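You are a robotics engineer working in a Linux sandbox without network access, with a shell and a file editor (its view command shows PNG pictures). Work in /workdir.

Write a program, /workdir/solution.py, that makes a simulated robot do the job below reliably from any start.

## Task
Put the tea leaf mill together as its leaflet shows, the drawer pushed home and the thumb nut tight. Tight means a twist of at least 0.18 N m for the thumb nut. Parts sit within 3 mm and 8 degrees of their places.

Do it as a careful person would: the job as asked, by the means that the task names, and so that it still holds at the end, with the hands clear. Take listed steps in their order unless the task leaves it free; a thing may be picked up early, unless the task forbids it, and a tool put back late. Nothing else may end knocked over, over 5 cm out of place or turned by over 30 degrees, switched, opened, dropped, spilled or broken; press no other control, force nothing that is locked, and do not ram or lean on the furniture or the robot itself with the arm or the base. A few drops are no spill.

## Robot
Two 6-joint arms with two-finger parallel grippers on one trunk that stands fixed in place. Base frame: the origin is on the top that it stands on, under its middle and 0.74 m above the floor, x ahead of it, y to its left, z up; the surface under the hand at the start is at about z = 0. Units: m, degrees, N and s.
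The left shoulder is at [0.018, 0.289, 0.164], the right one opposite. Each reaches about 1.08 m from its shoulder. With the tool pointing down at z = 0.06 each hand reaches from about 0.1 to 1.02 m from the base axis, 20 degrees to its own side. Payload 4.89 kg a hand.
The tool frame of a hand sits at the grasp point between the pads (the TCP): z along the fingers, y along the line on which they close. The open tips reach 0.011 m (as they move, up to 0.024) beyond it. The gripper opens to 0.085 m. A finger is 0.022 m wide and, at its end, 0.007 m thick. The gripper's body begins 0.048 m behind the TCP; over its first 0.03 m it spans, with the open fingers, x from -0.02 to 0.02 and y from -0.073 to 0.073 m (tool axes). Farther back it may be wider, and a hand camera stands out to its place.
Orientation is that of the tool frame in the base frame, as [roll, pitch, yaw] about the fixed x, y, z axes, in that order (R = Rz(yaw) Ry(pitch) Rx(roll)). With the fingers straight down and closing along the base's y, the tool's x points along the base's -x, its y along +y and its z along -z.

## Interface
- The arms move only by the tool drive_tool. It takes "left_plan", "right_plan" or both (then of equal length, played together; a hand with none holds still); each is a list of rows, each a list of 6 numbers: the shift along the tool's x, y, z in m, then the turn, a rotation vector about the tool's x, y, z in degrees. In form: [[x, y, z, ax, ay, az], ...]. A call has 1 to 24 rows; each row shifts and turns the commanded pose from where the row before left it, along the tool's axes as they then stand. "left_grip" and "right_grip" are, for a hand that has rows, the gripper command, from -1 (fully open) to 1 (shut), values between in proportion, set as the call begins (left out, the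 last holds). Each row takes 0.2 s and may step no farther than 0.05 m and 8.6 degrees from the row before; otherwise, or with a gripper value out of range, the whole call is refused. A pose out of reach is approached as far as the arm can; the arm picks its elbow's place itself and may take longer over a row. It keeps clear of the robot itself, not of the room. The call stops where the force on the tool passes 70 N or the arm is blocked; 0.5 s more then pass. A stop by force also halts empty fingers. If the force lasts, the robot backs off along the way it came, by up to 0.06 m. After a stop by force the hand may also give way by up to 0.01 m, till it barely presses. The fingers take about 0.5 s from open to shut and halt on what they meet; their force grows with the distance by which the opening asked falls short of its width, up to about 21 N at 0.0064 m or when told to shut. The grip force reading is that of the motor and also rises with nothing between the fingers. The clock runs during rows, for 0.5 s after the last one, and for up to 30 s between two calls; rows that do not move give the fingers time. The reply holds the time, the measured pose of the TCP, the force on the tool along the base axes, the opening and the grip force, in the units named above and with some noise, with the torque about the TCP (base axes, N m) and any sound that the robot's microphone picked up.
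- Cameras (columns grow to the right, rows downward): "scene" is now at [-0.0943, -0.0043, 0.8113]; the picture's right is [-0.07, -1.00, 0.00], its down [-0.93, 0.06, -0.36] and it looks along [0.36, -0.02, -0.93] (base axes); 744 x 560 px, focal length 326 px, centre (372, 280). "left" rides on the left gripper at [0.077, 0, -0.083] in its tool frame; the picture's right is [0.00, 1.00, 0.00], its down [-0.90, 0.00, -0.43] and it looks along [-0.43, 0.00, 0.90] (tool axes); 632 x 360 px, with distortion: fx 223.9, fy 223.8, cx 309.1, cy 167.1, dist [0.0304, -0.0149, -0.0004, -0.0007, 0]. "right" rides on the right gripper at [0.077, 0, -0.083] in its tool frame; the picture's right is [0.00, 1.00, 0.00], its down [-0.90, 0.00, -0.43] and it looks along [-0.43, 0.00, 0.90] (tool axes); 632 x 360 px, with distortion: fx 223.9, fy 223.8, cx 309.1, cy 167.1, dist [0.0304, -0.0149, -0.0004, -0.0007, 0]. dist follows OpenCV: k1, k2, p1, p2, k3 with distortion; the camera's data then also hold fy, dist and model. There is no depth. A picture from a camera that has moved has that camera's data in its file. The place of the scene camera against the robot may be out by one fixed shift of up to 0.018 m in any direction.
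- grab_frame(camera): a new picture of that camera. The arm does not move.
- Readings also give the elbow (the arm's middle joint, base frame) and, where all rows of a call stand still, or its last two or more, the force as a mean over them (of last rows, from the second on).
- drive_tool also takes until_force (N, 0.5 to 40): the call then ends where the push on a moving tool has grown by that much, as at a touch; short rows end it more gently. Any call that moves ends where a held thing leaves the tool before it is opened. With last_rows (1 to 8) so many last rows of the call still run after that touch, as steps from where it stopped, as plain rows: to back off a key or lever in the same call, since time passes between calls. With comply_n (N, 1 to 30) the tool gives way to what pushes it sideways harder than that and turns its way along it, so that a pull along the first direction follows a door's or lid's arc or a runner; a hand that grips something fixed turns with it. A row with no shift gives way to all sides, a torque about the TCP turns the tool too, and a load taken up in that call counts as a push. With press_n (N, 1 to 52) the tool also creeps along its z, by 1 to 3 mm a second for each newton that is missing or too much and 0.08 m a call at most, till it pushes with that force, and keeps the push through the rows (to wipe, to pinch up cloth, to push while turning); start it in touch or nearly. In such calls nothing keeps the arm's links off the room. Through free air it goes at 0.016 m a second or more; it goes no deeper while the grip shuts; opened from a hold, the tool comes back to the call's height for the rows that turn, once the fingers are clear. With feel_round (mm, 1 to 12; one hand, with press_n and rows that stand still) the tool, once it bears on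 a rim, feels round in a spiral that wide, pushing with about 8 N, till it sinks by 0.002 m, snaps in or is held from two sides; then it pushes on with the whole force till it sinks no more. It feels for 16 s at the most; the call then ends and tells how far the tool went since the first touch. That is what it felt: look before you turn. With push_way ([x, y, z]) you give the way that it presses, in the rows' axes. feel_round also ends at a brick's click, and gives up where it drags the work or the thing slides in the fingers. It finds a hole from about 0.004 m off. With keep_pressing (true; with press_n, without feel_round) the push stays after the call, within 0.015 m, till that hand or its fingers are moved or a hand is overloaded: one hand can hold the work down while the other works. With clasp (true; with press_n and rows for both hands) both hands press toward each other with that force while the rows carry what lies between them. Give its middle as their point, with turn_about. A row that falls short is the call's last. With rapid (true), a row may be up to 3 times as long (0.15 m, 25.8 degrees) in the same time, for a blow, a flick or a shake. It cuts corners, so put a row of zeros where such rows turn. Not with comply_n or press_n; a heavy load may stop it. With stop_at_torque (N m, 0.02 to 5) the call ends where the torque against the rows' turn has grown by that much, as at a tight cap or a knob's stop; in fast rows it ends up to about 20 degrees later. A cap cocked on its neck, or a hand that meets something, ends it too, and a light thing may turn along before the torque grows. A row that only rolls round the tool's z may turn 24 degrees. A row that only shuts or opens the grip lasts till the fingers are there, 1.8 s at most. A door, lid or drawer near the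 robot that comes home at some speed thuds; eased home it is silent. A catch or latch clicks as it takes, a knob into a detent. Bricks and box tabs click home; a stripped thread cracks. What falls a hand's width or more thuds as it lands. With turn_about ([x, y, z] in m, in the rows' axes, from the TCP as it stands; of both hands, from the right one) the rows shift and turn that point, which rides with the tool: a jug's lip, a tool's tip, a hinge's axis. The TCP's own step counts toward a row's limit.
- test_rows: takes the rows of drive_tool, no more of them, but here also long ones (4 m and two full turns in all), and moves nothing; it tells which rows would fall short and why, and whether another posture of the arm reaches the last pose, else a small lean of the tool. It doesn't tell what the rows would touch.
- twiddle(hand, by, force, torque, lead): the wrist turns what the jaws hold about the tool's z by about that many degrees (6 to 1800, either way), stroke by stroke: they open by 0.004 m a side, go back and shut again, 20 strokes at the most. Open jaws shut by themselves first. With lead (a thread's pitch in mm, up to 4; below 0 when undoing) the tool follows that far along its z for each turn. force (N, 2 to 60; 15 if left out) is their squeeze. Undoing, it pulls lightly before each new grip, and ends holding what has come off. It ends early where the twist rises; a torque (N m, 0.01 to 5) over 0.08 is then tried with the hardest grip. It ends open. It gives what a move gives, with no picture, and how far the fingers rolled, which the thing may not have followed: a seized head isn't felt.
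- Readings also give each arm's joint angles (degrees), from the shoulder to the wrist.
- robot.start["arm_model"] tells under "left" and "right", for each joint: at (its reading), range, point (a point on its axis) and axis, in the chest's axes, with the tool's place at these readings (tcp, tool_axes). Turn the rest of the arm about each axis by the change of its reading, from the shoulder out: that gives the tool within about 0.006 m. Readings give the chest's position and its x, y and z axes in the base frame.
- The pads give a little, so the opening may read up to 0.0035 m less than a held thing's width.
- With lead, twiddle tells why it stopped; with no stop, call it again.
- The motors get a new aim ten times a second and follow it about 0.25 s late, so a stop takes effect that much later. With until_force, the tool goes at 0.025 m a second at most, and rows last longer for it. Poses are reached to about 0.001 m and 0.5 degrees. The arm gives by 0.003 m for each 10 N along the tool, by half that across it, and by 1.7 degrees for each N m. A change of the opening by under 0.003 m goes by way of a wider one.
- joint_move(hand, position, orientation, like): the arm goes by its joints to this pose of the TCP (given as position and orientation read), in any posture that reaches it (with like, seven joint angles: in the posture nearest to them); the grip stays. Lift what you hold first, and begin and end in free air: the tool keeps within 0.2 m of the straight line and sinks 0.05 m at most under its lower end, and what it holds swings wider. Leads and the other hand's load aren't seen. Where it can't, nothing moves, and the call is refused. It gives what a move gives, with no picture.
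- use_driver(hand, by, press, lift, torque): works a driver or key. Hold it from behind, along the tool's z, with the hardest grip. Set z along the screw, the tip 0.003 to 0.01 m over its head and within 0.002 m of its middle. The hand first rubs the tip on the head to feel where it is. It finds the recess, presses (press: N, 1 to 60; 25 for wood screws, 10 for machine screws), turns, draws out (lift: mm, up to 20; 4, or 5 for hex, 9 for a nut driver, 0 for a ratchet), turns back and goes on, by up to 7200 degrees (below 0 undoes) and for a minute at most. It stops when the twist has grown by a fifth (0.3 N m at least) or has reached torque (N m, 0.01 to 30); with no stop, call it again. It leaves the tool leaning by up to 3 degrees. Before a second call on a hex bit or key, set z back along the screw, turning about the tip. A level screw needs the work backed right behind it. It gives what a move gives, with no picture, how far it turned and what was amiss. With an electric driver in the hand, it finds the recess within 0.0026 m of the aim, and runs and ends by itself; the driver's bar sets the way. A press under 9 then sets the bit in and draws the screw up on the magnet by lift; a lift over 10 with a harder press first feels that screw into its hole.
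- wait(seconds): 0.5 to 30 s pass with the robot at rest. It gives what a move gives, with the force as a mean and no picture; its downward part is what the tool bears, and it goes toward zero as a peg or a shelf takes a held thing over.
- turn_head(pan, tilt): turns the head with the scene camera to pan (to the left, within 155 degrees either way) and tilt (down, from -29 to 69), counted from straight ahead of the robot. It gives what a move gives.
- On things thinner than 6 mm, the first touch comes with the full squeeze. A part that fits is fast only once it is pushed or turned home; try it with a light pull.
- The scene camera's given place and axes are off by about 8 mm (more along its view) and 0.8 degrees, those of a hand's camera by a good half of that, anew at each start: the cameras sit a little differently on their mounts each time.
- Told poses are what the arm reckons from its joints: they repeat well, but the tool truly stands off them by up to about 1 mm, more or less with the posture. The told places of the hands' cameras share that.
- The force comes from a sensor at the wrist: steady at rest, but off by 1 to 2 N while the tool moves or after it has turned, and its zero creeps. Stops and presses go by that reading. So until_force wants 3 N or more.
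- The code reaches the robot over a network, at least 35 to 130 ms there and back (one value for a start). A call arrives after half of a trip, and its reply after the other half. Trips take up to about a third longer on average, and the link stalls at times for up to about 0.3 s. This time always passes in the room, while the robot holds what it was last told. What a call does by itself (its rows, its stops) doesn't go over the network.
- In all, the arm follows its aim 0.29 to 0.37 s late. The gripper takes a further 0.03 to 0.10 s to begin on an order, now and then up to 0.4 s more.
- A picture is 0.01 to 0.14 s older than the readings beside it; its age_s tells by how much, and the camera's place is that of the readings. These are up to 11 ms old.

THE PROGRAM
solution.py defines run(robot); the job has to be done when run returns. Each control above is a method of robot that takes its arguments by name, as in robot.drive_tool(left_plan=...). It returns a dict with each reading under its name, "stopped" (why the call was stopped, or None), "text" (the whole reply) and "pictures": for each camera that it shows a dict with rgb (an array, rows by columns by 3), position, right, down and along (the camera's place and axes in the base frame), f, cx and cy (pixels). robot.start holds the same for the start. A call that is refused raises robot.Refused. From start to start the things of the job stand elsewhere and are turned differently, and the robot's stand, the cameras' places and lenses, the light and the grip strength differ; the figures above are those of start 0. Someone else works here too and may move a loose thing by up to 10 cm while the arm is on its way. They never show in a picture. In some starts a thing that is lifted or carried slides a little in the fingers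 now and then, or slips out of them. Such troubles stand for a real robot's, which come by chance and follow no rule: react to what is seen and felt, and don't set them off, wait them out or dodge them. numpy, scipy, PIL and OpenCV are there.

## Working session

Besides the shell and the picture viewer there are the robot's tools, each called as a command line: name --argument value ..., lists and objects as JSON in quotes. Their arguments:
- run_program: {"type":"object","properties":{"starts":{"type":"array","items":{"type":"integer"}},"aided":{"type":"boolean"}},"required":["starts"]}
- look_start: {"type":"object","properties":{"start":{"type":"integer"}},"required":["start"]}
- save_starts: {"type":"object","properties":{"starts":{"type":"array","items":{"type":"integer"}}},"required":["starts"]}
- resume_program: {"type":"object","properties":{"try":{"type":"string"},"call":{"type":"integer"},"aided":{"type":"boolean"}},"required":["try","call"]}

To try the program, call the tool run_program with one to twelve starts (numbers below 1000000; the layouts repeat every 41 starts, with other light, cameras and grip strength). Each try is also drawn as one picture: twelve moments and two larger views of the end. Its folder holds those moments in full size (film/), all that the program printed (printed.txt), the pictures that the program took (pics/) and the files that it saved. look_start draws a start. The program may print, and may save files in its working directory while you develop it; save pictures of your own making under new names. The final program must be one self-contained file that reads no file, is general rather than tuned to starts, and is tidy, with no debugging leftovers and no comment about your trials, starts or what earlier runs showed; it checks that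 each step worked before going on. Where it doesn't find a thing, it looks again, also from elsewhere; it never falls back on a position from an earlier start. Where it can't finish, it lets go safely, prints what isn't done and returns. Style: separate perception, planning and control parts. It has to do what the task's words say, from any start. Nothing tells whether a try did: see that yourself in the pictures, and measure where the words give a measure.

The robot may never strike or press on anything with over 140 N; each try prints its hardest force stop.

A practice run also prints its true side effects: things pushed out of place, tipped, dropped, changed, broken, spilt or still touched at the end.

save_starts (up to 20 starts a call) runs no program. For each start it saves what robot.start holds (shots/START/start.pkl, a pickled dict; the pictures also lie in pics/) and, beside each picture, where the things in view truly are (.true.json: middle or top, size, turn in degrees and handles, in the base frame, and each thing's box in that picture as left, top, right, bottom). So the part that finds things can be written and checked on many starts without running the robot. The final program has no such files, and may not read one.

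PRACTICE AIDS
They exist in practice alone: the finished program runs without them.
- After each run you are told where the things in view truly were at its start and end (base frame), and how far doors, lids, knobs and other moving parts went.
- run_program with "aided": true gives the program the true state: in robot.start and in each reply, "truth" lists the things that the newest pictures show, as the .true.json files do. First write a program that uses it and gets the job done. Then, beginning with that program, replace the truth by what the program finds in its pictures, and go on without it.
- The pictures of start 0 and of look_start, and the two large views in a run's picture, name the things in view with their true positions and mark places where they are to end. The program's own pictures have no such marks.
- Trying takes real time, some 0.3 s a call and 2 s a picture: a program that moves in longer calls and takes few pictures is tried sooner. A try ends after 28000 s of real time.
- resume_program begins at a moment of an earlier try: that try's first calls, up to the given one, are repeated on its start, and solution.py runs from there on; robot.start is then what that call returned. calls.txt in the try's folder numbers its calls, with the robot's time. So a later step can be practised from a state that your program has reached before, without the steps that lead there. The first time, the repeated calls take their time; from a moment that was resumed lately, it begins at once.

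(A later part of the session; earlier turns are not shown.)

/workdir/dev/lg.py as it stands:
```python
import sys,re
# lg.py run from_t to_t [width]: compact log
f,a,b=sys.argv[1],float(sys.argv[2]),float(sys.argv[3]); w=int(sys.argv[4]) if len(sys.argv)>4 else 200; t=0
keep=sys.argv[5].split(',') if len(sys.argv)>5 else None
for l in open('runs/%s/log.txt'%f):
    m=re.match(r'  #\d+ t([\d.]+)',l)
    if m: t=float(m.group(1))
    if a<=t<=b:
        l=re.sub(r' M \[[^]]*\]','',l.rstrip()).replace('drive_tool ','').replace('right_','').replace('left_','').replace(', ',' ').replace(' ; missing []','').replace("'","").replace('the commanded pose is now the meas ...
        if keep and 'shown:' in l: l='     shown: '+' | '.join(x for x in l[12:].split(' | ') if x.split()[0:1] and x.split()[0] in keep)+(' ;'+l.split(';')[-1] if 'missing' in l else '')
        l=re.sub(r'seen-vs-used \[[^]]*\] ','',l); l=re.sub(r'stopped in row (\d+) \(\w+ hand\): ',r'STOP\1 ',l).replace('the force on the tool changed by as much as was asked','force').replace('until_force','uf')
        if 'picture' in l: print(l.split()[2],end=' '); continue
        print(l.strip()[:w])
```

run_program --starts '[60,47,41,43,49,59,61,64,67,69,74,79]' --aided true

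```text
start 60: the program ran to its end; ended at 1010 s after 542 calls; force stops 0; side effects: wm hopper on the floor; picture: runs/041_start60/film.png
truly, at the start (base frame, m): leaf mill base middle [0.364, 0.075, 0.085], turned -90.0 degrees; powder drawer middle [0.28, 0.204, 0.017], turned 111.0 degrees; burr cone middle [0.226, 0.369, 0.013], turned -18.0 degrees; burr ring middle [0.22, 0.064, 0.01], turned 94.0 degrees; copper hopper middle [0.233, -0.257, 0.025], turned 105.0 degrees; hopper lid middle [0.168, -0.348, 0.011], turned -89.0 degrees; mill crank middle [0.133, -0.091, 0.018], turned 153.0 degrees; thumb nut middle [0.291, -0.083, 0.008], turned 87.0 degrees; leaflet middle [0.584, 0.078, 0.133], turned -93.0 degrees
truly, at the end (base frame, m): leaf mill base middle [0.365, 0.076, 0.085], turned -42.0 degrees; powder drawer middle [0.352, 0.06, 0.031], turned -42.0 degrees; burr cone middle [0.366, 0.076, 0.088], turned -18.0 degrees; burr ring middle [0.365, 0.076, 0.085], turned 93.0 degrees; hopper lid middle [0.168, -0.348, 0.011], turned -89.0 degrees; mill crank middle [0.134, -0.087, 0.018], turned 158.0 degrees; thumb nut middle [0.291, -0.083, 0.008], turned 87.0 degrees; leaflet middle [0.584, 0.078, 0.133], turned -93.0 degrees
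[384] Setback: stopped in row 8 (right hand): the held thing left the tool; the commanded pose is now the measured one
[460] Setback: stopped in row 12 (right hand): the held thing left the tool; the commanded pose is now the measured one
[554] Setback: the copper hopper is not to be found
[650] Setback: the copper hopper is not to be found
[738] Setback: the copper hopper is not to be found
[823] Setback: the copper hopper is not to be found
[910] Setback: the copper hopper is not to be found
[1010] Setback: the copper hopper is not to be found
[1010] Not done: copper hopper, hopper lid, mill crank, thumb nut
[1010] end; calls 542 pictures 126 real 1825 s cpu 226 s

start 47: the program ran to its end; ended at 1373 s after 696 calls; force stops 0; side effects: none; picture: runs/041_start47/film.png
truly, at the start (base frame, m): leaf mill base middle [0.297, 0.054, 0.085], turned 106.0 degrees; powder drawer middle [0.064, 0.196, 0.017], turned 91.0 degrees; burr cone middle [0.279, 0.243, 0.013], turned 56.0 degrees; burr ring middle [0.065, 0.091, 0.01], turned 7.0 degrees; copper hopper middle [0.277, -0.115, 0.025], turned 144.0 degrees; hopper lid middle [0.142, -0.225, 0.011], turned -124.0 degrees; mill crank middle [0.393, -0.256, 0.018], turned 179.0 degrees; thumb nut middle [0.206, -0.344, 0.008], turned -80.0 degrees; leaflet middle [0.565, 0.026, 0.133], turned -81.0 degrees
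truly, at the end (base frame, m): leaf mill base middle [0.298, 0.053, 0.085], turned 156.0 degrees; powder drawer middle [0.306, 0.072, 0.031], turned 156.0 degrees; burr cone middle [0.298, 0.054, 0.088], turned 53.0 degrees; burr ring middle [0.298, 0.054, 0.085], turned 5.0 degrees; copper hopper middle [0.298, 0.054, 0.106], turned 80.0 degrees; hopper lid middle [0.298, 0.054, 0.136], turned -126.0 degrees; mill crank middle [0.265, 0.07, 0.165], turned 153.0 degrees; thumb nut middle [0.298, 0.053, 0.166], turned -145.0 degrees; leaflet middle [0.565, 0.026, 0.133], turned -81.0 degrees
[291] Setback: stopped in row 11 (right hand): the held thing left the tool; the commanded pose is now the measured one
[395] Setback: the copper hopper did not get to the table
[667] Setback: the copper hopper has moved
[886] Setback: stopped in row 8 (right hand): the held thing left the tool; the commanded pose is now the measured one
[975] Setback: the thumb nut did not get to the table
[1373] end; calls 696 pictures 155 real 2966 s cpu 238 s

start 41: the program ran to its end; ended at 524 s after 276 calls; force stops 0; side effects: none; picture: runs/041_start41/film.png
truly, at the start (base frame, m): leaf mill base middle [0.235, -0.007, 0.085], turned 38.0 degrees; powder drawer middle [0.086, 0.216, 0.017], turned 108.0 degrees; burr cone middle [0.387, 0.117, 0.013], turned -149.0 degrees; burr ring middle [0.289, 0.232, 0.01], turned 129.0 degrees; copper hopper middle [0.13, -0.204, 0.025], turned -88.0 degrees; hopper lid middle [0.393, -0.193, 0.011], turned -102.0 degrees; mill crank middle [0.226, -0.206, 0.018], turned 115.0 degrees; thumb nut middle [0.382, -0.055, 0.008], turned -143.0 degrees; leaflet middle [0.577, 0.018, 0.133], turned -92.0 degrees
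truly, at the end (base frame, m): leaf mill base middle [0.235, -0.007, 0.085], turned 38.0 degrees; powder drawer middle [0.247, -0.023, 0.031], turned 38.0 degrees; burr cone middle [0.235, -0.006, 0.088], turned -165.0 degrees; burr ring middle [0.235, -0.007, 0.085], turned 131.0 degrees; copper hopper middle [0.235, -0.008, 0.106], turned -102.0 degrees; hopper lid middle [0.235, -0.007, 0.136], turned -102.0 degrees; mill crank middle [0.264, 0.014, 0.165], turned 35.0 degrees; thumb nut middle [0.235, -0.007, 0.166], turned -114.0 degrees; leaflet middle [0.577, 0.018, 0.133], turned -92.0 degrees
[523] end; calls 276 pictures 54 real 1246 s cpu 91 s

start 43: the program ran to its end; ended at 544 s after 302 calls; force stops 0; side effects: none; picture: runs/041_start43/film.png
truly, at the start (base frame, m): leaf mill base middle [0.326, 0.04, 0.085], turned -108.0 degrees; powder drawer middle [0.157, 0.242, 0.017], turned 135.0 degrees; burr cone middle [0.404, 0.258, 0.013], turned 159.0 degrees; burr ring middle [0.303, 0.32, 0.01], turned 107.0 degrees; copper hopper middle [0.284, -0.162, 0.025], turned 157.0 degrees; hopper lid middle [0.097, -0.266, 0.011], turned -49.0 degrees; mill crank middle [0.167, 0.009, 0.018], turned -88.0 degrees; thumb nut middle [0.384, -0.14, 0.008], turned 111.0 degrees; leaflet middle [0.594, 0.205, 0.133], turned -90.0 degrees
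truly, at the end (base frame, m): leaf mill base middle [0.404, 0.012, 0.085], turned -112.0 degrees; powder drawer middle [0.385, 0.02, 0.031], turned -112.0 degrees; burr cone middle [0.404, 0.011, 0.088], turned 159.0 degrees; burr ring middle [0.403, 0.012, 0.085], turned 111.0 degrees; copper hopper middle [0.403, 0.012, 0.106], turned 155.0 degrees; hopper lid middle [0.403, 0.012, 0.136], turned -66.0 degrees; mill crank middle [0.389, -0.021, 0.165], turned -115.0 degrees; thumb nut middle [0.404, 0.012, 0.166], turned -71.0 degrees; leaflet middle [0.594, 0.205, 0.133], turned -90.0 degrees
[544] end; calls 302 pictures 58 real 1249 s cpu 81 s

start 49: the program ran to its end; ended at 539 s after 276 calls; force stops 0; side effects: none; picture: runs/041_start49/film.png
truly, at the start (base frame, m): leaf mill base middle [0.155, -0.172, 0.085], turned -101.0 degrees; powder drawer middle [0.417, 0.049, 0.017], turned 47.0 degrees; burr cone middle [0.18, 0.1, 0.013], turned -131.0 degrees; burr ring middle [0.347, 0.21, 0.01], turned 103.0 degrees; copper hopper middle [0.285, -0.334, 0.025], turned -4.0 degrees; hopper lid middle [0.367, -0.472, 0.011], turned 172.0 degrees; mill crank middle [0.333, -0.224, 0.018], turned -119.0 degrees; thumb nut middle [0.195, -0.03, 0.008], turned -46.0 degrees; leaflet middle [0.613, 0.015, 0.133], turned -91.0 degrees
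truly, at the end (base frame, m): leaf mill base middle [0.155, -0.173, 0.085], turned -106.0 degrees; powder drawer middle [0.135, -0.166, 0.031], turned -106.0 degrees; burr cone middle [0.155, -0.172, 0.088], turned -134.0 degrees; burr ring middle [0.154, -0.172, 0.085], turned 111.0 degrees; copper hopper middle [0.154, -0.172, 0.106], turned -11.0 degrees; hopper lid middle [0.155, -0.172, 0.136], turned 177.0 degrees; mill crank middle [0.144, -0.207, 0.165], turned -108.0 degrees; thumb nut middle [0.155, -0.173, 0.166], turned 105.0 degrees
[181] Setback: the burr ring has moved
[538] end; calls 276 pictures 57 real 1295 s cpu 78 s

start 59: the program ran to its end; ended at 1023 s after 499 calls; force stops 0; side effects: none; picture: runs/041_start59/film.png
truly, at the start (base frame, m): leaf mill base middle [0.182, 0.036, 0.085], turned -36.0 degrees; powder drawer middle [0.214, 0.293, 0.017], turned -56.0 degrees; burr cone middle [0.248, 0.196, 0.013], turned 55.0 degrees; burr ring middle [0.353, 0.159, 0.01], turned -12.0 degrees; hopper lid middle [0.048, -0.123, 0.011], turned -127.0 degrees; mill crank middle [0.329, -0.132, 0.018], turned -137.0 degrees; thumb nut middle [0.322, -0.221, 0.008], turned 44.0 degrees; leaflet middle [0.572, 0.068, 0.133], turned -93.0 degrees
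truly, at the end (base frame, m): leaf mill base middle [0.216, -0.037, 0.085], turned 108.0 degrees; powder drawer middle [0.236, -0.031, 0.031], turned 108.0 degrees; copper hopper middle [0.216, -0.038, 0.106], turned -111.0 degrees; hopper lid middle [0.216, -0.038, 0.136], turned -127.0 degrees; mill crank middle [0.206, -0.002, 0.165], turned 105.0 degrees; thumb nut middle [0.216, -0.037, 0.166], turned 65.0 degrees; leaflet middle [0.572, 0.068, 0.133], turned -93.0 degrees
[26] Setback: the mill has moved
[109] Setback: something is in the way
[197] Setback: stopped in row 9 (left hand): the held thing left the tool; the commanded pose is now the measured one
[694] Setback: stopped in row 8 (right hand): the held thing left the tool; the commanded pose is now the measured one
[1023] end; calls 499 pictures 99 real 2028 s cpu 185 s

start 61: the program ran to its end; ended at 959 s after 455 calls; force stops 0; side effects: none; picture: runs/041_start61/film.png
truly, at the start (base frame, m): leaf mill base middle [0.208, 0.067, 0.085], turned -15.0 degrees; powder drawer middle [0.168, 0.23, 0.017], turned 96.0 degrees; burr cone middle [0.332, 0.234, 0.013], turned -89.0 degrees; burr ring middle [0.35, 0.075, 0.01], turned 96.0 degrees; copper hopper middle [0.094, -0.105, 0.025], turned -121.0 degrees; hopper lid middle [0.244, -0.238, 0.011], turned -180.0 degrees; mill crank middle [0.325, -0.328, 0.018], turned -77.0 degrees; thumb nut middle [0.206, -0.14, 0.008], turned 24.0 degrees; leaflet middle [0.563, 0.033, 0.133], turned -86.0 degrees
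truly, at the end (base frame, m): leaf mill base middle [0.208, 0.066, 0.085], turned -15.0 degrees; powder drawer middle [0.203, 0.046, 0.031], turned -15.0 degrees; burr cone middle [0.209, 0.066, 0.088], turned -36.0 degrees; burr ring middle [0.208, 0.065, 0.085], turned 97.0 degrees; copper hopper middle [0.208, 0.065, 0.106], turned -120.0 degrees; hopper lid middle [0.209, 0.066, 0.136], turned -172.0 degrees; mill crank middle [0.243, 0.056, 0.165], turned -16.0 degrees; thumb nut middle [0.208, 0.066, 0.166], turned -176.0 degrees; leaflet middle [0.563, 0.033, 0.133], turned -86.0 degrees
[92] Setback: the views of the mill do not agree
[130] Setback: the views of the mill do not agree
[167] Setback: the views of the mill do not agree
[372] Setback: stopped in row 12 (right hand): the held thing left the tool; the commanded pose is now the measured one
[677] Setback: the thumb nut has slipped out of the fingers
[958] end; calls 455 pictures 95 real 1983 s cpu 218 s

start 64: the program ran to its end; ended at 808 s after 368 calls; force stops 0; side effects: none; picture: runs/041_start64/film.png
truly, at the start (base frame, m): leaf mill base middle [0.324, 0.045, 0.085], turned 161.0 degrees; powder drawer middle [0.356, 0.235, 0.017], turned -4.0 degrees; burr cone middle [0.45, 0.165, 0.013], turned 101.0 degrees; burr ring middle [0.095, 0.172, 0.01], turned -59.0 degrees; copper hopper middle [0.413, -0.176, 0.025], turned -34.0 degrees; hopper lid middle [0.269, -0.202, 0.011], turned -137.0 degrees; mill crank middle [0.127, 0.066, 0.018], turned 46.0 degrees; thumb nut middle [0.35, -0.074, 0.008], turned -78.0 degrees; leaflet middle [0.611, 0.031, 0.133], turned -94.0 degrees
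truly, at the end (base frame, m): leaf mill base middle [0.321, 0.047, 0.085], turned 159.0 degrees; powder drawer middle [0.329, 0.066, 0.031], turned 159.0 degrees; burr cone middle [0.321, 0.047, 0.088], turned 97.0 degrees; burr ring middle [0.321, 0.047, 0.085], turned -56.0 degrees; copper hopper middle [0.321, 0.048, 0.106], turned -33.0 degrees; hopper lid middle [0.321, 0.048, 0.136], turned -126.0 degrees; mill crank middle [0.288, 0.061, 0.165], turned 156.0 degrees; thumb nut middle [0.321, 0.047, 0.166], turned 6.0 degrees; leaflet middle [0.611, 0.031, 0.133], turned -94.0 degrees
[474] Setback: stopped in row 8 (right hand): the held thing left the tool; the commanded pose is now the measured one
[808] end; calls 368 pictures 77 real 1792 s cpu 140 s

start 67: the program ran to its end; ended at 1215 s after 595 calls; force stops 0; side effects: none; picture: runs/041_start67/film.png
truly, at the start (base frame, m): leaf mill base middle [0.215, 0.074, 0.085], turned 105.0 degrees; powder drawer middle [0.071, 0.152, 0.017], turned -169.0 degrees; burr cone middle [0.477, 0.434, 0.013], turned -147.0 degrees; burr ring middle [0.302, 0.28, 0.01], turned -6.0 degrees; copper hopper middle [0.359, -0.18, 0.025], turned 119.0 degrees; hopper lid middle [0.321, -0.082, 0.011], turned 89.0 degrees; mill crank middle [0.173, -0.118, 0.018], turned -129.0 degrees; thumb nut middle [0.39, 0.03, 0.008], turned 14.0 degrees; leaflet middle [0.58, 0.029, 0.133], turned -97.0 degrees
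truly, at the end (base frame, m): leaf mill base middle [0.211, 0.076, 0.085], turned 103.0 degrees; powder drawer middle [0.231, 0.08, 0.031], turned 103.0 degrees; copper hopper middle [0.211, 0.075, 0.106], turned 120.0 degrees; hopper lid middle [0.211, 0.076, 0.136], turned 84.0 degrees; mill crank middle [0.241, -0.152, 0.011], turned 164.0 degrees; thumb nut middle [0.39, 0.03, 0.008], turned 14.0 degrees; leaflet middle [0.58, 0.029, 0.133], turned -97.0 degrees
[89] Setback: the powder drawer has moved
[119] Setback: stopped in row 11 (right hand): the held thing left the tool; the commanded pose is now the measured one
[260] Setback: the powder drawer met something on its way to the mill
[352] Setback: stopped in row 12 (right hand): the held thing left the tool; the commanded pose is now the measured one
[724] Setback: stopped in row 12 (right hand): the held thing left the tool; the commanded pose is now the measured one
[847] Setback: the mill crank is not where it was
[895] Setback: the mill crank is not where it was
[976] Setback: the mill crank is not to be found
[1062] Setback: the mill crank is not where it was
[1107] Setback: the mill crank is not where it was
[1161] Setback: the mill crank is not where it was
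[1215] Setback: the mill crank is not where it was
[1215] Not done: mill crank, thumb nut
[1215] end; calls 595 pictures 142 real 2174 s cpu 284 s

start 69: the program ran to its end; ended at 816 s after 422 calls; force stops 0; side effects: none; picture: runs/041_start69/film.png
truly, at the start (base frame, m): leaf mill base middle [0.194, -0.153, 0.085], turned -153.0 degrees; powder drawer middle [0.276, 0.07, 0.017], turned -89.0 degrees; burr cone middle [0.039, 0.155, 0.013], turned 76.0 degrees; copper hopper middle [0.388, -0.025, 0.025], turned 127.0 degrees; hopper lid middle [0.4, -0.283, 0.011], turned 108.0 degrees; mill crank middle [0.148, -0.001, 0.018], turned 114.0 degrees; thumb nut middle [0.275, -0.328, 0.008], turned 160.0 degrees; leaflet middle [0.598, 0.082, 0.133], turned -98.0 degrees
truly, at the end (base frame, m): leaf mill base middle [0.266, -0.195, 0.085], turned -174.0 degrees; powder drawer middle [0.264, -0.174, 0.031], turned -174.0 degrees; copper hopper middle [0.267, -0.194, 0.106], turned 129.0 degrees; hopper lid middle [0.266, -0.195, 0.136], turned 116.0 degrees; mill crank middle [0.23, -0.198, 0.165], turned -175.0 degrees; thumb nut middle [0.266, -0.195, 0.166], turned -34.0 degrees; leaflet middle [0.598, 0.082, 0.133], turned -98.0 degrees
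[27] Setback: the mill has moved
[136] Setback: the drawer does not go in
[333] Setback: stopped in row 8 (right hand): the held thing left the tool; the commanded pose is now the measured one
[451] Setback: stopped in row 11 (right hand): the held thing left the tool; the commanded pose is now the measured one
[816] end; calls 422 pictures 87 real 1835 s cpu 162 s

start 74: the program ran to its end; ended at 1019 s after 477 calls; force stops 0; side effects: none; picture: runs/041_start74/film.png
truly, at the start (base frame, m): leaf mill base middle [0.317, -0.148, 0.085], turned 72.0 degrees; powder drawer middle [0.28, 0.011, 0.017], turned -117.0 degrees; burr cone middle [0.139, -0.105, 0.013], turned -147.0 degrees; burr ring middle [0.347, 0.131, 0.01], turned 79.0 degrees; copper hopper middle [0.261, -0.287, 0.025], turned -131.0 degrees; hopper lid middle [0.377, -0.437, 0.011], turned 69.0 degrees; mill crank middle [0.41, -0.315, 0.018], turned 167.0 degrees; thumb nut middle [0.245, -0.453, 0.008], turned -62.0 degrees; leaflet middle [0.599, -0.141, 0.133], turned -97.0 degrees
truly, at the end (base frame, m): leaf mill base middle [0.309, -0.145, 0.085], turned 46.0 degrees; powder drawer middle [0.324, -0.16, 0.031], turned 46.0 degrees; burr cone middle [0.309, -0.145, 0.088], turned -147.0 degrees; burr ring middle [0.31, -0.145, 0.085], turned 88.0 degrees; copper hopper middle [0.31, -0.145, 0.106], turned -132.0 degrees; hopper lid middle [0.31, -0.145, 0.136], turned 64.0 degrees; mill crank middle [0.335, -0.12, 0.165], turned 43.0 degrees; thumb nut middle [0.309, -0.145, 0.166], turned 102.0 degrees; leaflet middle [0.599, -0.141, 0.133], turned -97.0 degrees
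[147] Setback: the drawer does not go in
[272] Setback: the burr ring sits askew in the fingers
[318] Setback: the burr ring sits askew in the fingers
[462] Setback: stopped in row 11 (right hand): the held thing left the tool; the commanded pose is now the measured one
[708] Setback: stopped in row 8 (right hand): the held thing left the tool; the commanded pose is now the measured one
[1019] end; calls 477 pictures 102 real 2289 s cpu 184 s

start 79: the program ran to its end; ended at 627 s after 328 calls; force stops 0; side effects: none; picture: runs/041_start79/film.png
truly, at the start (base frame, m): leaf mill base middle [0.388, -0.063, 0.085], turned 88.0 degrees; powder drawer middle [0.257, 0.101, 0.017], turned 100.0 degrees; burr cone middle [0.31, 0.182, 0.013], turned -158.0 degrees; burr ring middle [0.131, -0.045, 0.01], turned -59.0 degrees; copper hopper middle [0.137, -0.209, 0.025], turned 170.0 degrees; hopper lid middle [0.208, -0.311, 0.011], turned -101.0 degrees; mill crank middle [0.25, -0.179, 0.018], turned -179.0 degrees; thumb nut middle [0.245, -0.246, 0.008], turned -175.0 degrees; leaflet middle [0.61, -0.047, 0.133], turned -87.0 degrees
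truly, at the end (base frame, m): leaf mill base middle [0.391, -0.065, 0.085], turned 14.0 degrees; powder drawer middle [0.396, -0.085, 0.031], turned 14.0 degrees; burr cone middle [0.392, -0.065, 0.088], turned -156.0 degrees; burr ring middle [0.391, -0.065, 0.085], turned -58.0 degrees; copper hopper middle [0.391, -0.066, 0.106], turned 155.0 degrees; hopper lid middle [0.391, -0.065, 0.136], turned -99.0 degrees; mill crank middle [0.427, -0.057, 0.165], turned 12.0 degrees; thumb nut middle [0.391, -0.065, 0.166], turned -169.0 degrees; leaflet middle [0.61, -0.047, 0.133], turned -87.0 degrees
[196] Setback: the powder drawer has moved
[627] end; calls 328 pictures 66 real 1397 s cpu 144 s
```

```bash
cd /workdir; python3 dev/lg.py 041_start60 355 480 200 'hopper,hopper(X90),hopper(X180)' | head -70
```

```text
#179 t356.1 r 8 rows  [358.2 75.8 228.1 195.0 -31.1] F [0.3 0.2 0.0] o 0.0644
>> check burr ring
>> seating burr ring
#181 t361.2 r 21 rows  [339.7 44.5 222.7 49.7 16.0] F [0.4 -0.4 0.0] o 0.0644
v041 shown:
seat: burr ring out 0.3 true [0.0 0.0 0.0 0.0 0.0 135.0] tilt 0
>> take right [233.0 -259.0 47.0 45.0 0.0] score 0.005 hopper
#184 t366.9 r 10 rows  [234.5 -259.0 224.5 45.2 0.3] F [0.0 -0.5 -0.7] o 0.0644
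#185 t368.2 r 2 rows {grip: -0.93} [234.5 -258.9 224.5 45.2 -0.3] F [-0.1 -0.6 -0.2] o 0.082
v042 shown: hopper c0.85 s0.86 v1.0 e[-0.8 0.0]
#187 t374.3 r 24 rows {uf: 5.0} [233.2 -257.6 108.9 45.2 0.2] F [-0.1 -0.5 0.5] o 0.082
#188 t375.8 r 4 rows {uf: 5.0} [232.6 -256.7 97.4 44.7 0.2] F [0.6 0.3 -0.6] o 0.082
v043 shown: hopper c0.82 s0.96 v1.0 e[-0.3 0.3]
#190 t379.4 r 12 rows {uf: 5.0} [232.6 -256.3 46.6 45.2 -0.3] F [-0.5 0.1 0.8] o 0.082
#191 t380.9 r 3 rows {grip: 1.0} [232.3 -256.5 46.4 45.2 -0.3] F [-0.9 0.1 0.2] o 0.0571
v044 load: FIRST s0.97 slip [0.0 0.0 0.0] true-used [-0.3 -0.5 -0.0] tilt 0/0
shown:
#194 t384.2 r 11 rows  [232.2 -258.1 158.0 45.0 0.3] F [-0.6 0.5 0.4] o 0.0 STOP8 the held thing left the tool;  {STOP8 the held thing left the tool; }
PRINT Setback: STOP8 the held thing left the tool;
#195 t385.7 r 2 rows {grip: -0.74} [232.2 -258.1 158.1 45.0 0.3] F [-0.6 0.7 0.2] o 0.0739
#196 t389.4 r 15 rows {uf: 12} [231.8 -258.0 225.4 45.0 0.3] F [0.3 -0.9 -1.0] o 0.0739
>> seek copper hopper
#198 t391.8 r 7 rows  [187.6 -258.5 256.6 -0.1 1.2] F [-0.8 -0.5 -1.4] o 0.0739
v045 shown: hopper(X90) c0.80 s0.95 v1.0 e[0.1 0.1 0.2] TRUE tilt 90 yaw 34 z29 y-146
>> inspect copper hopper
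#201 t398.6 r 11 rows  [221.8 -247.5 209.7 71.7 11.5] F [0.3 -1.1 0.6] o 0.0739
#203 t401.5 r 10 rows  [228.1 -230.2 225.1 141.5 26.3] F [2.1 -1.1 1.5] o 0.0739
v046 shown: hopper(X90) c0.92 s0.78 v1.0 e[-0.4 -0.7 0.2] TRUE tilt 90 yaw 34 z29 y-147
#205 t408.1 r 21 rows {uf: 5.0} [228.6 -229.8 129.9 141.5 26.3] F [0.3 -0.1 -0.3] o 0.0739
v047 shown: hopper(X90) c0.97 s0.81 v1.0 e[-0.6 0.4 0.2] TRUE tilt 90 yaw 34 z29 y-147
#208 t411.2 r 5 rows  [227.3 -229.7 224.8 141.6 25.8] F [-0.1 -0.2 -0.8] o 0.0739
#210 t413.0 r 4 rows  [233.9 -219.4 224.8 162.0 25.8] F [-0.1 0.8 -0.1] o 0.0739
v048 shown: hopper(X90) c0.91 s0.84 v1.0 e[0.3 -0.4 0.2] TRUE tilt 90 yaw 34 z29 y-146
#212 t418.9 r 21 rows {uf: 5.0} [234.6 -219.0 129.8 161.4 25.9] F [0.1 -0.7 -0.3] o 0.0739
v049 shown: hopper(X90) c0.94 s0.88 v1.0 e[-0.5 -0.2 0.2] TRUE tilt 90 yaw 34 z29 y-146
#215 t421.6 r 5 rows  [233.9 -219.7 224.2 161.3 26.3] F [0.2 -0.5 -0.7] o 0.0739
#217 t425.8 r 15 rows  [189.0 -164.6 241.3 58.1 11.4] F [-1.0 -0.6 -1.1] o 0.0739
#219 t428.4 r 9 rows  [122.2 -210.8 225.1 1.6 26.1] F [-2.4 -0.6 -2.4] o 0.0739
v050 shown: hopper(X90) c0.86 s0.88 v1.0 e[-0.1 -0.2 0.2] TRUE tilt 90 yaw 34 z29 y-146
#221 t432.8 r 12 rows {uf: 5.0} [122.2 -209.8 172.8 1.7 26.1] F [-0.7 -0.7 -0.3] o 0.0739
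v051 shown: hopper(X90) c0.86 s0.89 v1.0 e[-0.1 -0.5 0.2] TRUE tilt 90 yaw 34 z29 y-146
#224 t436.0 r 4 rows  [121.8 -209.3 224.3 1.8 25.9] F [-0.1 -0.4 -0.3] o 0.0739
ATTITUDE (hopper(X90) [199.6 -208.3 0.0 -0.0 -0.0 -146.0]) true [0.2 -0.208 0.029] tilt 90 yaw 34.0
>> take right [194.0 -200.0 38.0 -56.0 35.0] score 0.003 hopper
#226 t441.1 r 9 rows  [171.4 -167.0 225.3 -56.2 35.0] F [-1.8 -0.8 -1.8] o 0.0739
#227 t442.4 r 2 rows {grip: -0.93} [171.4 -167.0 225.2 -56.1 35.0] F [-1.7 -0.8 -1.7] o 0.082
v052 shown: hopper(X90) c0.91 s0.68 v1.0 e[-0.6 -0.1 0.2] TRUE tilt 90 yaw 34 z29 y-146
#229 t448.4 r 24 rows {uf: 5.0} [172.1 -167.1 104.8 -55.7 34.9] F [-0.1 0.4 0.6] o 0.082
#230 t450.5 r 7 rows {uf: 5.0} [177.6 -175.9 79.8 -55.7 34.9] F [0.5 -0.2 0.0] o 0.082
v053 shown: hopper(X90) c0.81 s0.81 v1.0 e[-0.5 0.1 0.3] TRUE tilt 90 yaw 34 z29 y-146
#232 t454.5 r 12 rows {uf: 5.0} [194.0 -200.3 37.7 -55.7 35.1] F [-0.5 0.5 -0.4] o 0.082
#233 t456.1 r 3 rows {grip: 1.0} [194.0 -200.1 38.2 -55.7 35.1] F [-0.1 0.5 -0.5] o 0.058
v054 load: FIRST s0.84 slip [0.0 0.0 0.0] true-used [0.7 -1.0 -0.2] tilt 90/90
shown:
#236 t460.0 r 12 rows  [171.7 -167.5 197.7 -55.9 34.8] F [-0.5 0.1 -0.5] o 0.0 STOP12 the held thing left the tool;  {STOP12 the held thing left the tool; }
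PRINT Setback: STOP12 the held thing left the tool;
#237 t461.5 r 2 rows {grip: -0.74} [171.6 -167.5 197.6 -55.9 34.8] F [-0.4 -0.2 -0.6] o 0.0739  {heard: thud thud}
#238 t463.6 r 7 rows {uf: 12} [171.4 -167.8 224.8 -55.9 34.8] F [0.1 0.5 0.0] o 0.0739
>> seek copper hopper
#240 t466.6 r 10 rows  [126.9 -166.9 256.5 0.1 0.9] F [1.5 0.6 1.2] o 0.0739
v055 shown:  ; missing [hopper]
#243 t473.3 r 16 rows  [194.8 -206.6 256.8 120.0 1.1] F [3.0 0.6 3.6] o 0.0739
v056 shown:  ; missing [hopper]
```

```bash
cd /workdir && python3 dev/lg.py 041_start67 700 1000 200 'crank,crank(X90),crank(X-90),crank(Y-162)' | grep -v '^#' | head -90
```

```text
v080 shown: crank c0.93 s0.98 v1.0 e[0.1 -0.2] y-0.5
v081 shown: crank c0.87 s0.93 v1.0 e[-0.0 -0.2] y-0.5
v082 load: FIRST s0.83 slip [0.0 0.0 0.0] true-used [0.3 -0.1 0.6] tilt 0/0
shown:
PRINT Setback: STOP12 the held thing left the tool;
>> seek mill crank
v083 shown: crank(X-90) c0.94 s0.99 v1.0 e[0.9 0.2 -0.4] TRUE tilt 90 yaw 164 z11 y163
>> inspect mill crank
v084 shown: crank(X-90) c0.52 s0.83 v1.0 e[-0.5 -0.3 -0.4] TRUE tilt 90 yaw 164 z11 y163
v085 shown: crank(X-90) c0.24 s0.88 v1.0 e[-0.3 0.0 -0.4] TRUE tilt 90 yaw 164 z11 y162
v086 shown: crank(X-90) c0.86 s0.89 v1.0 e[0.2 -0.1 -0.4] TRUE tilt 90 yaw 164 z11 y163
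v087 shown: crank(X-90) c0.63 s0.74 v1.0 e[0.7 0.9 -0.4] TRUE tilt 90 yaw 164 z11 y161
v088 shown: crank(X-90) c0.84 s0.84 v1.0 e[0.6 0.5 -0.4] TRUE tilt 90 yaw 164 z11 y163
v089 shown: crank(X-90) c0.62 s0.80 v1.0 e[0.9 0.5 -0.4] TRUE tilt 90 yaw 164 z11 y163
ATTITUDE (crank(X-90) [275.9 -162.8 0.0 0.0 0.0 162.8]) true [0.241 -0.152 0.011] tilt 90 yaw 164.0
>> calibrate left
v090 shown:
v091 shown:
v092 shown:
v093 shown:
MOUNT [1.0 -0.2 10.8 0.1 -0.0 -0.2]
shown: crank(X-90) c0.98 s1.00 v0.3 e[0.2 -1.8 -0.4] TRUE tilt 90 yaw 164 z11 y161
shown:
shown:
shown:
>> take left [203.0 -155.0 28.0 71.0 27.0] score -0.005 crank
v094 shown: crank(X-90) c0.25 s0.87 v1.0 e[0.5 -0.0 -0.5] TRUE tilt 90 yaw 164 z11 y163
v095 shown:
PRINT Setback: the mill crank is not where it was
>> seek mill crank
v096 shown:  ; missing [crank]
v097 shown:  ; missing [crank]
v098 shown:  ; missing [crank]
v099 shown: crank c0.57 s0.71 v1.0 e[1.1 7.5 6.5] TRUE tilt 90 yaw 164 z11 y166
>> take right [277.0 -154.0 26.0 166.0 0.0] score 0.012 crank
v100 shown:
PRINT Setback: the mill crank is not where it was
>> seek mill crank
v101 shown:  ; missing [crank]
v102 shown:  ; missing [crank]
v103 shown:  ; missing [crank]
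v104 shown:  ; missing [crank]
v105 shown:  ; missing [crank]
v106 shown:  ; missing [crank]
v107 shown:  ; missing [crank]
v108 shown:  ; missing [crank]
v109 shown:  ; missing [crank]
v110 shown:  ; missing [crank]
v111 shown:  ; missing [crank]
v112 shown:  ; missing [crank]
PRINT Setback: the mill crank is not to be found
>> seek mill crank
v113 shown: crank(X-90) c0.96 s0.95 v1.0 e[0.3 0.8 -0.4] TRUE tilt 90 yaw 164 z11 y164
>> inspect mill crank
v114 shown: crank(X-90) c0.51 s0.85 v1.0 e[-0.2 0.2 -0.4] TRUE tilt 90 yaw 164 z11 y163
v115 shown: crank(X-90) c0.28 s0.85 v1.0 e[-0.6 0.2 -0.4] TRUE tilt 90 yaw 164 z11 y162
```

```bash
cd /workdir && python3 dev/lg.py 041_start61 0 215 230 'base' | grep -v '^#' | head -90; echo; python3 dev/lg.py 041_start74 115 345 200 'base,ring' | head -120
```

```text
>> survey
v001 #9 t8.3 r 6 rows  [380.3 -250.7 489.9 0.0 19.9] F [-0.3 -0.3 0.1] o 0.0851
v002 #12 t10.4 l 6 rows  [335.8 250.3 490.3 0.1 -19.8] F [0.7 0.6 0.2] o 0.0851
v003 #15 t12.6 r 6 rows  [335.6 -249.7 490.3 0.2 -19.6] F [-0.2 0.5 0.5] o 0.0851
v004 LEAFLET [472.6 21.9 0.0 0.0 0.0 4.7] [5.5 -4.7 0.0 0.0 0.0 0.7] wall 0.5961673528561503 [[-0.055 -0.597] [0.732 0.597]]
shown: base c0.60 s0.84 v1.0 e[-5.8 -6.1] y-179.6
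shown: base c0.57 s0.92 v1.0 e[1.7 -0.4] y-179.6 ; missing [cone]
shown:  ; missing [cone]
shown:  ; missing [cone]
>> calibrate right
v005 shown: base c0.61 s0.96 v1.0 e[0.6 5.6] y-179.6
v006 shown: base c0.60 s0.87 v0.9 e[8.3 -3.7] y-179.6
v007 shown: base c0.66 s0.88 v1.0 e[1.7 6.2] y-179.6
v008 shown: base c0.58 s0.85 v1.0 e[-6.9 -1.1] y-179.5
MOUNT [4.3 0.4 -3.9 -0.6 0.2 0.1]
shown: base c0.64 s0.95 v1.0 e[0.7 -0.3] y-179.6
shown: base c0.72 s0.86 v0.9 e[0.1 0.1] y-179.6
shown: base c0.70 s0.89 v1.0 e[0.9 -0.2] y-179.5
shown: base c0.69 s0.82 v1.0 e[1.0 -1.1] y-179.4
>> find_front
front 2 [ 2:1.2/0.96 3:1.1/0.15  1:1.7/0.09]
front 2 [ 2:1.2/0.96 3:1.1/0.15  1:1.7/0.09]
front 2 [ 2:1.2/0.96 3:1.1/0.15  1:1.7/0.09]
>> calibrate left
v009 shown: base c0.63 s0.95 v1.0 e[0.7 1.2] y0.3
v010 shown: base c0.62 s0.85 v0.9 e[-1.2 3.5] y0.3
v011 shown: base c0.70 s0.94 v1.0 e[1.2 1.2] y0.2
v012 shown: base c0.67 s0.81 v1.0 e[0.3 -3.5] y0.3
MOUNT None
shown: base c0.63 s0.94 v1.0 e[-0.3 -0.5] y0.4
shown: base c0.60 s0.81 v0.9 e[0.2 2.3] y0.4
shown: base c0.71 s0.94 v1.0 e[0.0 -0.6] y0.4
shown: base c0.66 s0.82 v1.0 e[-0.2 -0.7] y0.4
PRINT Setback: the views of the mill do not agree
>> calibrate left
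v013 shown: base c0.64 s0.93 v1.0 e[0.5 1.3] y0.2
v014 shown: base c0.61 s0.84 v0.9 e[-1.4 3.7] y0.4
v015 shown: base c0.71 s0.91 v1.0 e[1.0 1.2] y0.3
v016 shown: base c0.68 s0.82 v1.0 e[0.4 -3.6] y0.3
MOUNT None
shown: base c0.63 s0.92 v1.0 e[-0.3 -0.5] y0.3
shown: base c0.60 s0.81 v0.9 e[0.1 2.1] y0.4
shown: base c0.72 s0.91 v1.0 e[-0.0 -0.7] y0.3
shown: base c0.68 s0.84 v1.0 e[-0.3 -1.0] y0.2
PRINT Setback: the views of the mill do not agree
>> calibrate left
v017 shown: base c0.65 s0.95 v1.0 e[0.5 1.3] y0.3
v018 shown: base c0.61 s0.84 v0.9 e[-1.4 3.9] y0.3
v019 shown: base c0.71 s0.92 v1.0 e[1.2 1.6] y0.3
v020 shown: base c0.67 s0.81 v1.0 e[0.9 -3.0] y0.3
MOUNT None
shown: base c0.63 s0.93 v1.0 e[-0.3 -0.6] y0.3
shown: base c0.59 s0.82 v0.9 e[0.1 2.5] y0.3
shown: base c0.72 s0.95 v1.0 e[0.3 -0.3] y0.3
shown: base c0.66 s0.82 v1.0 e[0.0 -0.9] y0.3
PRINT Setback: the views of the mill do not agree
>> calibrate left
v021 shown: base c0.65 s0.95 v1.0 e[0.8 1.3] y0.4
v022 shown: base c0.61 s0.84 v0.9 e[-1.3 3.8] y0.4
v023 shown: base c0.69 s0.91 v1.0 e[0.8 1.4] y0.2
v024 shown: base c0.63 s0.82 v1.0 e[0.1 -3.2] y0.3
MOUNT [-0.4 -0.5 -0.7 0.2 -0.1 -0.0]
shown: base c0.65 s0.94 v1.0 e[-0.2 -0.4] y0.4
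shown: base c0.59 s0.82 v0.9 e[-0.0 2.0] y0.3
shown: base c0.69 s0.92 v1.0 e[-0.3 -0.4] y0.2
shown: base c0.64 s0.82 v1.0 e[-0.4 -0.6] y0.2
>> take left [122.0 217.0 46.0 -84.0 -32.0] score 0.015 drawer

#57 t116.8 r 11 rows {uf: 5.0} [261.6 20.4 30.8 152.7 -31.9] F [0.2 0.5 0.6] o 0.0801
#58 t118.3 r 3 rows {grip: 1.0} [261.6 20.5 31.2 152.6 -31.9] F [0.2 -0.2 0.6] o 0.0564
v014 load: FIRST s0.80 slip [0.0 0.0 0.0] true-used [0.8 -0.4 0.0] tilt 0/0
shown: base c0.70 s0.76 v0.4 e[-0.2 -0.5] y0.1
#61 t123.1 r 12 rows  [229.5 38.6 224.3 153.2 -32.2] F [-0.1 -0.4 -0.8] o 0.0564
>> slide_in right [384.0 -214.0 44.0 -43.0 -32.0] score 0.007 drawer
#63 t128.8 r 24 rows  [407.3 -232.2 224.8 -35.2 -32.2] F [-0.2 3.9 0.6] o 0.0564
#65 t130.1 r 2 rows  [415.0 -243.2 224.6 -43.7 -31.9] F [-0.7 4.2 0.8] o 0.0564
v015 load:  s0.53 slip [0.0 0.0 0.0] true-used [-0.6 0.5 -1.4] tilt 4/0
shown: base c0.60 s0.82 v0.3 e[0.8 -0.8] y0.2 | ring c0.63 s0.74 v0.6 e[-0.8 2.9]
#67 t137.3 r 24 rows {uf: 5.0} [416.9 -242.4 111.2 -42.7 -31.9] F [0.4 -0.3 0.2] o 0.0564
#68 t140.9 r 14 rows {uf: 5.0} [416.2 -242.1 47.0 -42.7 -32.1] F [0.1 -0.5 0.9] o 0.0564
v016 load:  s0.57 slip [0.0 0.0 0.0] true-used [-0.6 0.7 -1.8] tilt 3/0
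shown: base c0.69 s0.87 v0.5 e[0.6 -1.4] y0.2
#70 t144.2 r 6 rows {uf: 10 comply_n: 1.5} [404.7 -232.1 46.8 -42.8 -31.8] F [-0.7 0.4 -0.2] o 0.0564 STOP6 force; the commanded pose now lies on the rows line as far along as the tool got {STOP6 "for
v017 load:  s0.53 slip [0.0 0.0 0.0] true-used [-1.2 0.7 -1.5] tilt 3/0
shown: base c0.82 s0.90 v0.5 e[0.5 -0.4] y0.3
#72 t147.2 r 4 rows {uf: 10} [415.0 -240.8 46.5 -42.8 -31.7] F [-0.5 0.4 -0.3] o 0.0564
PRINT Setback: the drawer does not go in
#73 t152.7 r 24 rows {uf: 12} [414.1 -240.5 165.5 -42.8 -31.7] F [0.5 -0.3 -0.6] o 0.0564
#74 t156.1 r 13 rows {uf: 12} [414.7 -241.5 224.6 -42.8 -31.7] F [0.1 0.2 -0.3] o 0.0564
>> slide_in right [381.0 -209.0 44.0 -43.0 -32.0] score 0.012 drawer
#76 t157.5 r 2 rows  [412.1 -237.7 225.5 -42.9 -32.0] F [-0.3 0.0 0.0] o 0.0564
v018 load:  s0.59 slip [0.0 0.0 0.0] true-used [-0.6 1.2 -1.3] tilt 3/0
shown: base c0.56 s0.85 v0.3 e[0.3 0.1] y0.2 | ring c0.71 s0.78 v0.9 e[-0.5 2.9]
#78 t164.7 r 24 rows {uf: 5.0} [411.1 -237.7 111.6 -42.9 -32.0] F [-0.1 0.2 -0.5] o 0.0564
#79 t168.3 r 14 rows {uf: 5.0} [410.8 -236.8 48.3 -42.8 -31.9] F [0.0 0.5 -0.1] o 0.0564
v019 load:  s0.59 slip [0.0 0.0 0.0] true-used [-1.2 0.4 -1.1] tilt 3/0
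shown: base c0.71 s0.89 v0.5 e[0.6 -0.4] y0.4
#81 t171.4 r 6 rows {uf: 10 comply_n: 1.5} [394.1 -221.5 48.5 -42.3 -32.1] F [0.4 -0.5 -0.4] o 0.0564
v020 load:  s0.66 slip [0.0 0.0 0.0] true-used [-0.4 1.1 -1.3] tilt 2/0
shown: base c0.77 s0.79 v0.5 e[0.6 -0.5] y0.5
#83 t174.2 r 8 rows {uf: 10 comply_n: 1.5} [372.3 -201.5 48.5 -42.3 -32.2] F [0.6 0.0 0.1] o 0.0564
v021 load:  s0.74 slip [0.0 0.0 0.0] true-used [-0.6 1.1 -1.4] tilt 2/0
shown: base c0.70 s0.65 v0.5 e[0.8 -0.8] y0.5
#85 t176.9 r 2 rows {grip: -0.69} [372.2 -201.5 48.4 -42.3 -32.2] F [0.1 0.7 0.1] o 0.0716
>> push_home
#86 t180.6 r 15 rows {uf: 5.0} [419.2 -245.6 44.1 -42.7 -31.9] F [-0.5 0.4 -0.7] o 0.0716
#87 t182.6 r 3 rows {grip: 1.0} [419.2 -245.6 44.0 -42.7 -31.9] F [-0.3 0.2 -0.3] o 0.0
#88 t185.9 r 12 rows {uf: 3} [380.7 -208.6 43.7 -42.7 -31.9] F [0.4 -1.4 -0.1] o 0.0 STOP12 force; the commanded pose now lies on the rows line as far along as the tool got {STOP12 "force; the command
#90 t187.3 r 3 rows  [391.8 -218.9 43.0 -42.5 -32.0] F [-0.5 -0.5 0.1] o 0.0
#92 t190.0 r 9 rows  [392.1 -218.4 225.4 -42.5 -32.1] F [-0.1 -0.1 0.4] o 0.0
#93 t191.8 r 2 rows {grip: -1.0} [392.2 -218.2 225.5 -42.5 -32.1] F [-0.2 -0.6 -0.2] o 0.0852
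>> check powder drawer
>> seating powder drawer
#95 t197.5 r 24 rows  [383.0 -211.2 218.0 136.4 15.7] F [0.1 -3.8 -0.1] o 0.0852
#97 t198.6 r 1 rows  [383.0 -211.2 217.9 137.8 16.1] F [-0.5 -3.4 -0.2] o 0.0852
v022 shown: base c0.53 s0.81 v1.0 e[0.6 0.4] y0.4 | ring c0.56 s1.00 v0.3 e[-0.4 0.8]
seat: powder drawer out 0.1 true [1.4 -0.1 0.0 0.0 0.0 0.0] tilt 0
>> take right [141.0 -99.0 28.0 60.0 -32.0] score 0.014 cone
#100 t204.3 r 13 rows  [159.5 -67.2 224.5 60.0 -32.2] F [0.7 -2.8 0.1] o 0.0852
#101 t205.9 r 2 rows {grip: -0.32} [159.6 -67.2 224.5 60.0 -32.2] F [0.6 -2.8 0.4] o 0.0559
v023 shown: base c0.72 s0.81 v0.6 e[0.7 1.2] y-0.4
#103 t211.9 r 24 rows {uf: 5.0} [161.4 -67.6 106.5 60.0 -32.2] F [0.2 0.2 -0.1] o 0.0559
#104 t214.7 r 10 rows {uf: 5.0} [156.1 -76.9 70.0 59.9 -31.6] F [-0.3 0.2 -0.1] o 0.0559
v024 shown: base c0.71 s0.71 v0.5 e[0.9 0.6] y0.3
#106 t218.7 r 11 rows {uf: 5.0} [143.4 -98.5 28.0 60.0 -31.8] F [0.0 -0.3 0.4] o 0.0559
#107 t220.3 r 3 rows {grip: 1.0} [143.3 -98.6 28.0 60.0 -32.2] F [0.0 -0.5 0.0] o 0.032
v025 load: FIRST s0.92 slip [0.0 0.0 0.0] true-used [-1.0 -1.6 -0.0] tilt 0/0
shown: base c0.67 s0.82 v0.3 e[2.5 1.5] y0.4
#110 t224.2 r 12 rows  [160.9 -67.4 224.9 60.0 -32.1] F [0.2 -0.3 -1.0] o 0.032
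>> put_on right [316.0 -140.0 103.0 60.0 -32.0] score 0.015 cone
#112 t226.8 r 8 rows  [316.1 -140.3 228.7 60.0 -31.7] F [0.1 -0.4 -0.6] o 0.032
v026 load:  s0.92 slip [0.0 0.0 0.0] true-used [-0.9 -1.0 -0.7] tilt 1/0
shown: base c0.45 s0.87 v0.3 e[0.5 0.0] y0.3
#114 t229.7 r 7 rows {uf: 5.0} [315.3 -140.3 205.4 60.0 -32.2] F [0.5 0.0 -0.3] o 0.032
v027 load:  s0.92 slip [0.0 0.0 0.0] true-used [-1.0 -0.9 -0.4] tilt 0/0
shown: base c0.42 s0.89 v0.3 e[0.5 -0.1] y0.4
#116 t235.6 r 21 rows {uf: 12 comply_n: 1.5} [315.7 -138.9 108.4 60.0 -32.0] F [-0.4 -0.9 -0.4] o 0.032
#117 t236.9 r 2 rows {grip: -0.13} [315.7 -138.9 108.4 59.9 -32.0] F [-0.5 -0.2 0.4] o 0.0479
#119 t239.2 r 7 rows  [315.4 -138.5 227.8 60.0 -31.9] F [-0.5 -0.1 -0.6] o 0.0479
>> check burr cone
>> seating burr cone
#121 t242.8 r 13 rows  [342.1 -174.0 226.0 137.4 16.2] F [-1.4 -1.0 0.1] o 0.0479
v028 shown: base c0.52 s0.86 v1.0 e[0.6 0.4] y0.3 | ring c0.70 s0.72 v1.0 e[-0.5 0.3]
seat: burr cone out 2.1 true [0.7 0.7 0.0 0.0 0.0 167.0] tilt 0
>> take right [342.0 135.0 32.0 150.0 -32.0] score 0.015 ring
#124 t248.5 r 10 rows  [310.1 153.2 224.2 149.8 -32.1] F [-0.5 -1.3 -0.7] o 0.0479
#125 t249.9 r 2 rows {grip: -0.69} [310.1 153.2 224.2 149.8 -32.1] F [-0.7 -1.6 -0.9] o 0.0721
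v029 shown: base c0.66 s0.87 v1.0 e[-0.3 -1.2] y-0.0 | ring c1.00 s0.93 v1.0 e[0.0 -0.6]
#127 t256.1 r 24 rows {uf: 5.0} [310.6 152.6 106.9 150.1 -32.1] F [0.1 0.7 0.5] o 0.0721
#128 t258.5 r 8 rows {uf: 5.0} [319.4 146.3 73.9 150.2 -32.1] F [0.4 -0.1 0.1] o 0.0721
v030 shown: base c0.76 s0.67 v0.4 e[-0.7 -4.5] y0.3 | ring c0.95 s0.64 v1.0 e[-0.4 0.1]
#130 t262.5 r 11 rows {uf: 5.0} [341.2 133.6 31.7 150.2 -32.2] F [-0.8 0.5 0.0] o 0.0721
#131 t264.5 r 3 rows {grip: 1.0} [341.1 133.6 31.8 150.1 -32.2] F [0.0 -0.1 0.0] o 0.0479
v031 load: FIRST s0.62 slip [0.0 0.0 0.0] true-used [0.6 -0.6 -0.0] tilt 0/0
shown:
#134 t268.6 r 12 rows  [310.6 153.2 224.2 149.6 -31.6] F [-0.5 -0.3 -1.0] o 0.0476
>> put_on right [306.0 -144.0 107.0 150.0 -32.0] score 0.015 ring
#136 t272.2 r 13 rows  [307.1 -144.6 231.8 149.8 -32.3] F [-0.3 -0.1 0.0] o 0.0476
v032 load:  s0.37 slip [0.0 0.0 0.0] true-used [-0.4 -0.3 -0.0] tilt 1/0
shown: base c0.63 s0.90 v0.2 e[-0.5 0.9] y1.0
PRINT Setback: the burr ring sits askew in the fingers
>> park right ring
#139 t277.3 r 12 rows  [328.2 107.3 225.4 165.2 -32.0] F [-1.0 -0.9 -0.6] o 0.0476
v033 load:  s0.38 slip [0.0 0.0 0.0] true-used [-0.0 0.2 -0.6] tilt 0/0
shown: base c0.71 s0.85 v1.0 e[-0.6 -1.4] y0.1
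#141 t283.9 r 24 rows {uf: 4} [328.4 106.7 107.4 165.1 -31.8] F [0.7 0.6 -0.7] o 0.0476
#142 t288.2 r 16 rows {uf: 4} [329.1 106.8 32.3 165.2 -32.0] F [-0.1 -0.1 0.6] o 0.0476 STOP16 force; the commanded pose now lies on the rows line as far along as the tool got {STOP16 "force; the comm
#143 t289.5 r 2 rows {grip: -0.5} [329.1 106.8 32.2 165.2 -32.0] F [0.0 0.0 0.1] o 0.0639
#145 t292.2 r 9 rows  [329.1 106.6 225.3 165.2 -32.0] F [-0.6 0.0 -0.8] o 0.0639
v034 shown: base c0.72 s0.84 v1.0 e[-0.5 -1.5] y0.1 | ring c1.00 s0.90 v1.0 e[-0.0 -0.2]
>> take right [330.0 106.0 32.0 165.0 -32.0] score 0.015 ring
#148 t294.7 r 2 rows  [293.9 116.4 224.6 164.6 -32.2] F [0.2 0.0 -0.1] o 0.0639
#149 t296.0 r 2 rows {grip: -0.69} [293.9 116.5 224.6 164.6 -32.2] F [0.0 -0.1 -0.2] o 0.0721
v035 shown: base c0.65 s0.87 v1.0 e[-0.4 -1.4] y-0.0 | ring c0.88 s0.91 v1.0 e[0.2 0.3]
#151 t302.5 r 24 rows {uf: 5.0} [294.4 116.5 106.1 165.1 -32.0] F [-0.3 -0.3 0.1] o 0.0721
#152 t304.8 r 8 rows {uf: 5.0} [304.4 114.2 74.3 165.2 -32.0] F [-0.5 0.6 -0.1] o 0.0721
v036 shown: base c0.70 s0.63 v0.5 e[0.0 -2.8] y0.8 | ring c0.93 s0.72 v1.0 e[-0.6 0.6]
#154 t308.7 r 11 rows {uf: 5.0} [328.4 106.2 31.1 165.1 -31.8] F [0.2 0.2 0.8] o 0.0721
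#155 t310.7 r 3 rows {grip: 1.0} [328.3 106.2 31.4 165.1 -31.8] F [0.7 0.1 0.8] o 0.0476
v037 load: FIRST s0.60 slip [0.0 0.0 0.0] true-used [1.0 -0.6 0.0] tilt 0/0
shown:
#158 t314.7 r 12 rows  [293.9 115.9 224.6 164.6 -31.8] F [0.9 -0.2 -1.3] o 0.0476
>> put_on right [306.0 -146.0 106.0 165.0 -32.0] score 0.015 ring
#160 t318.0 r 12 rows  [306.2 -145.5 231.2 165.2 -32.4] F [0.5 0.0 -0.8] o 0.0476
v038 load:  s0.39 slip [0.0 0.0 0.0] true-used [0.8 0.0 0.2] tilt 1/0
shown: base c0.56 s0.90 v0.2 e[-0.4 0.5] y1.2
PRINT Setback: the burr ring sits askew in the fingers
>> park right ring
```

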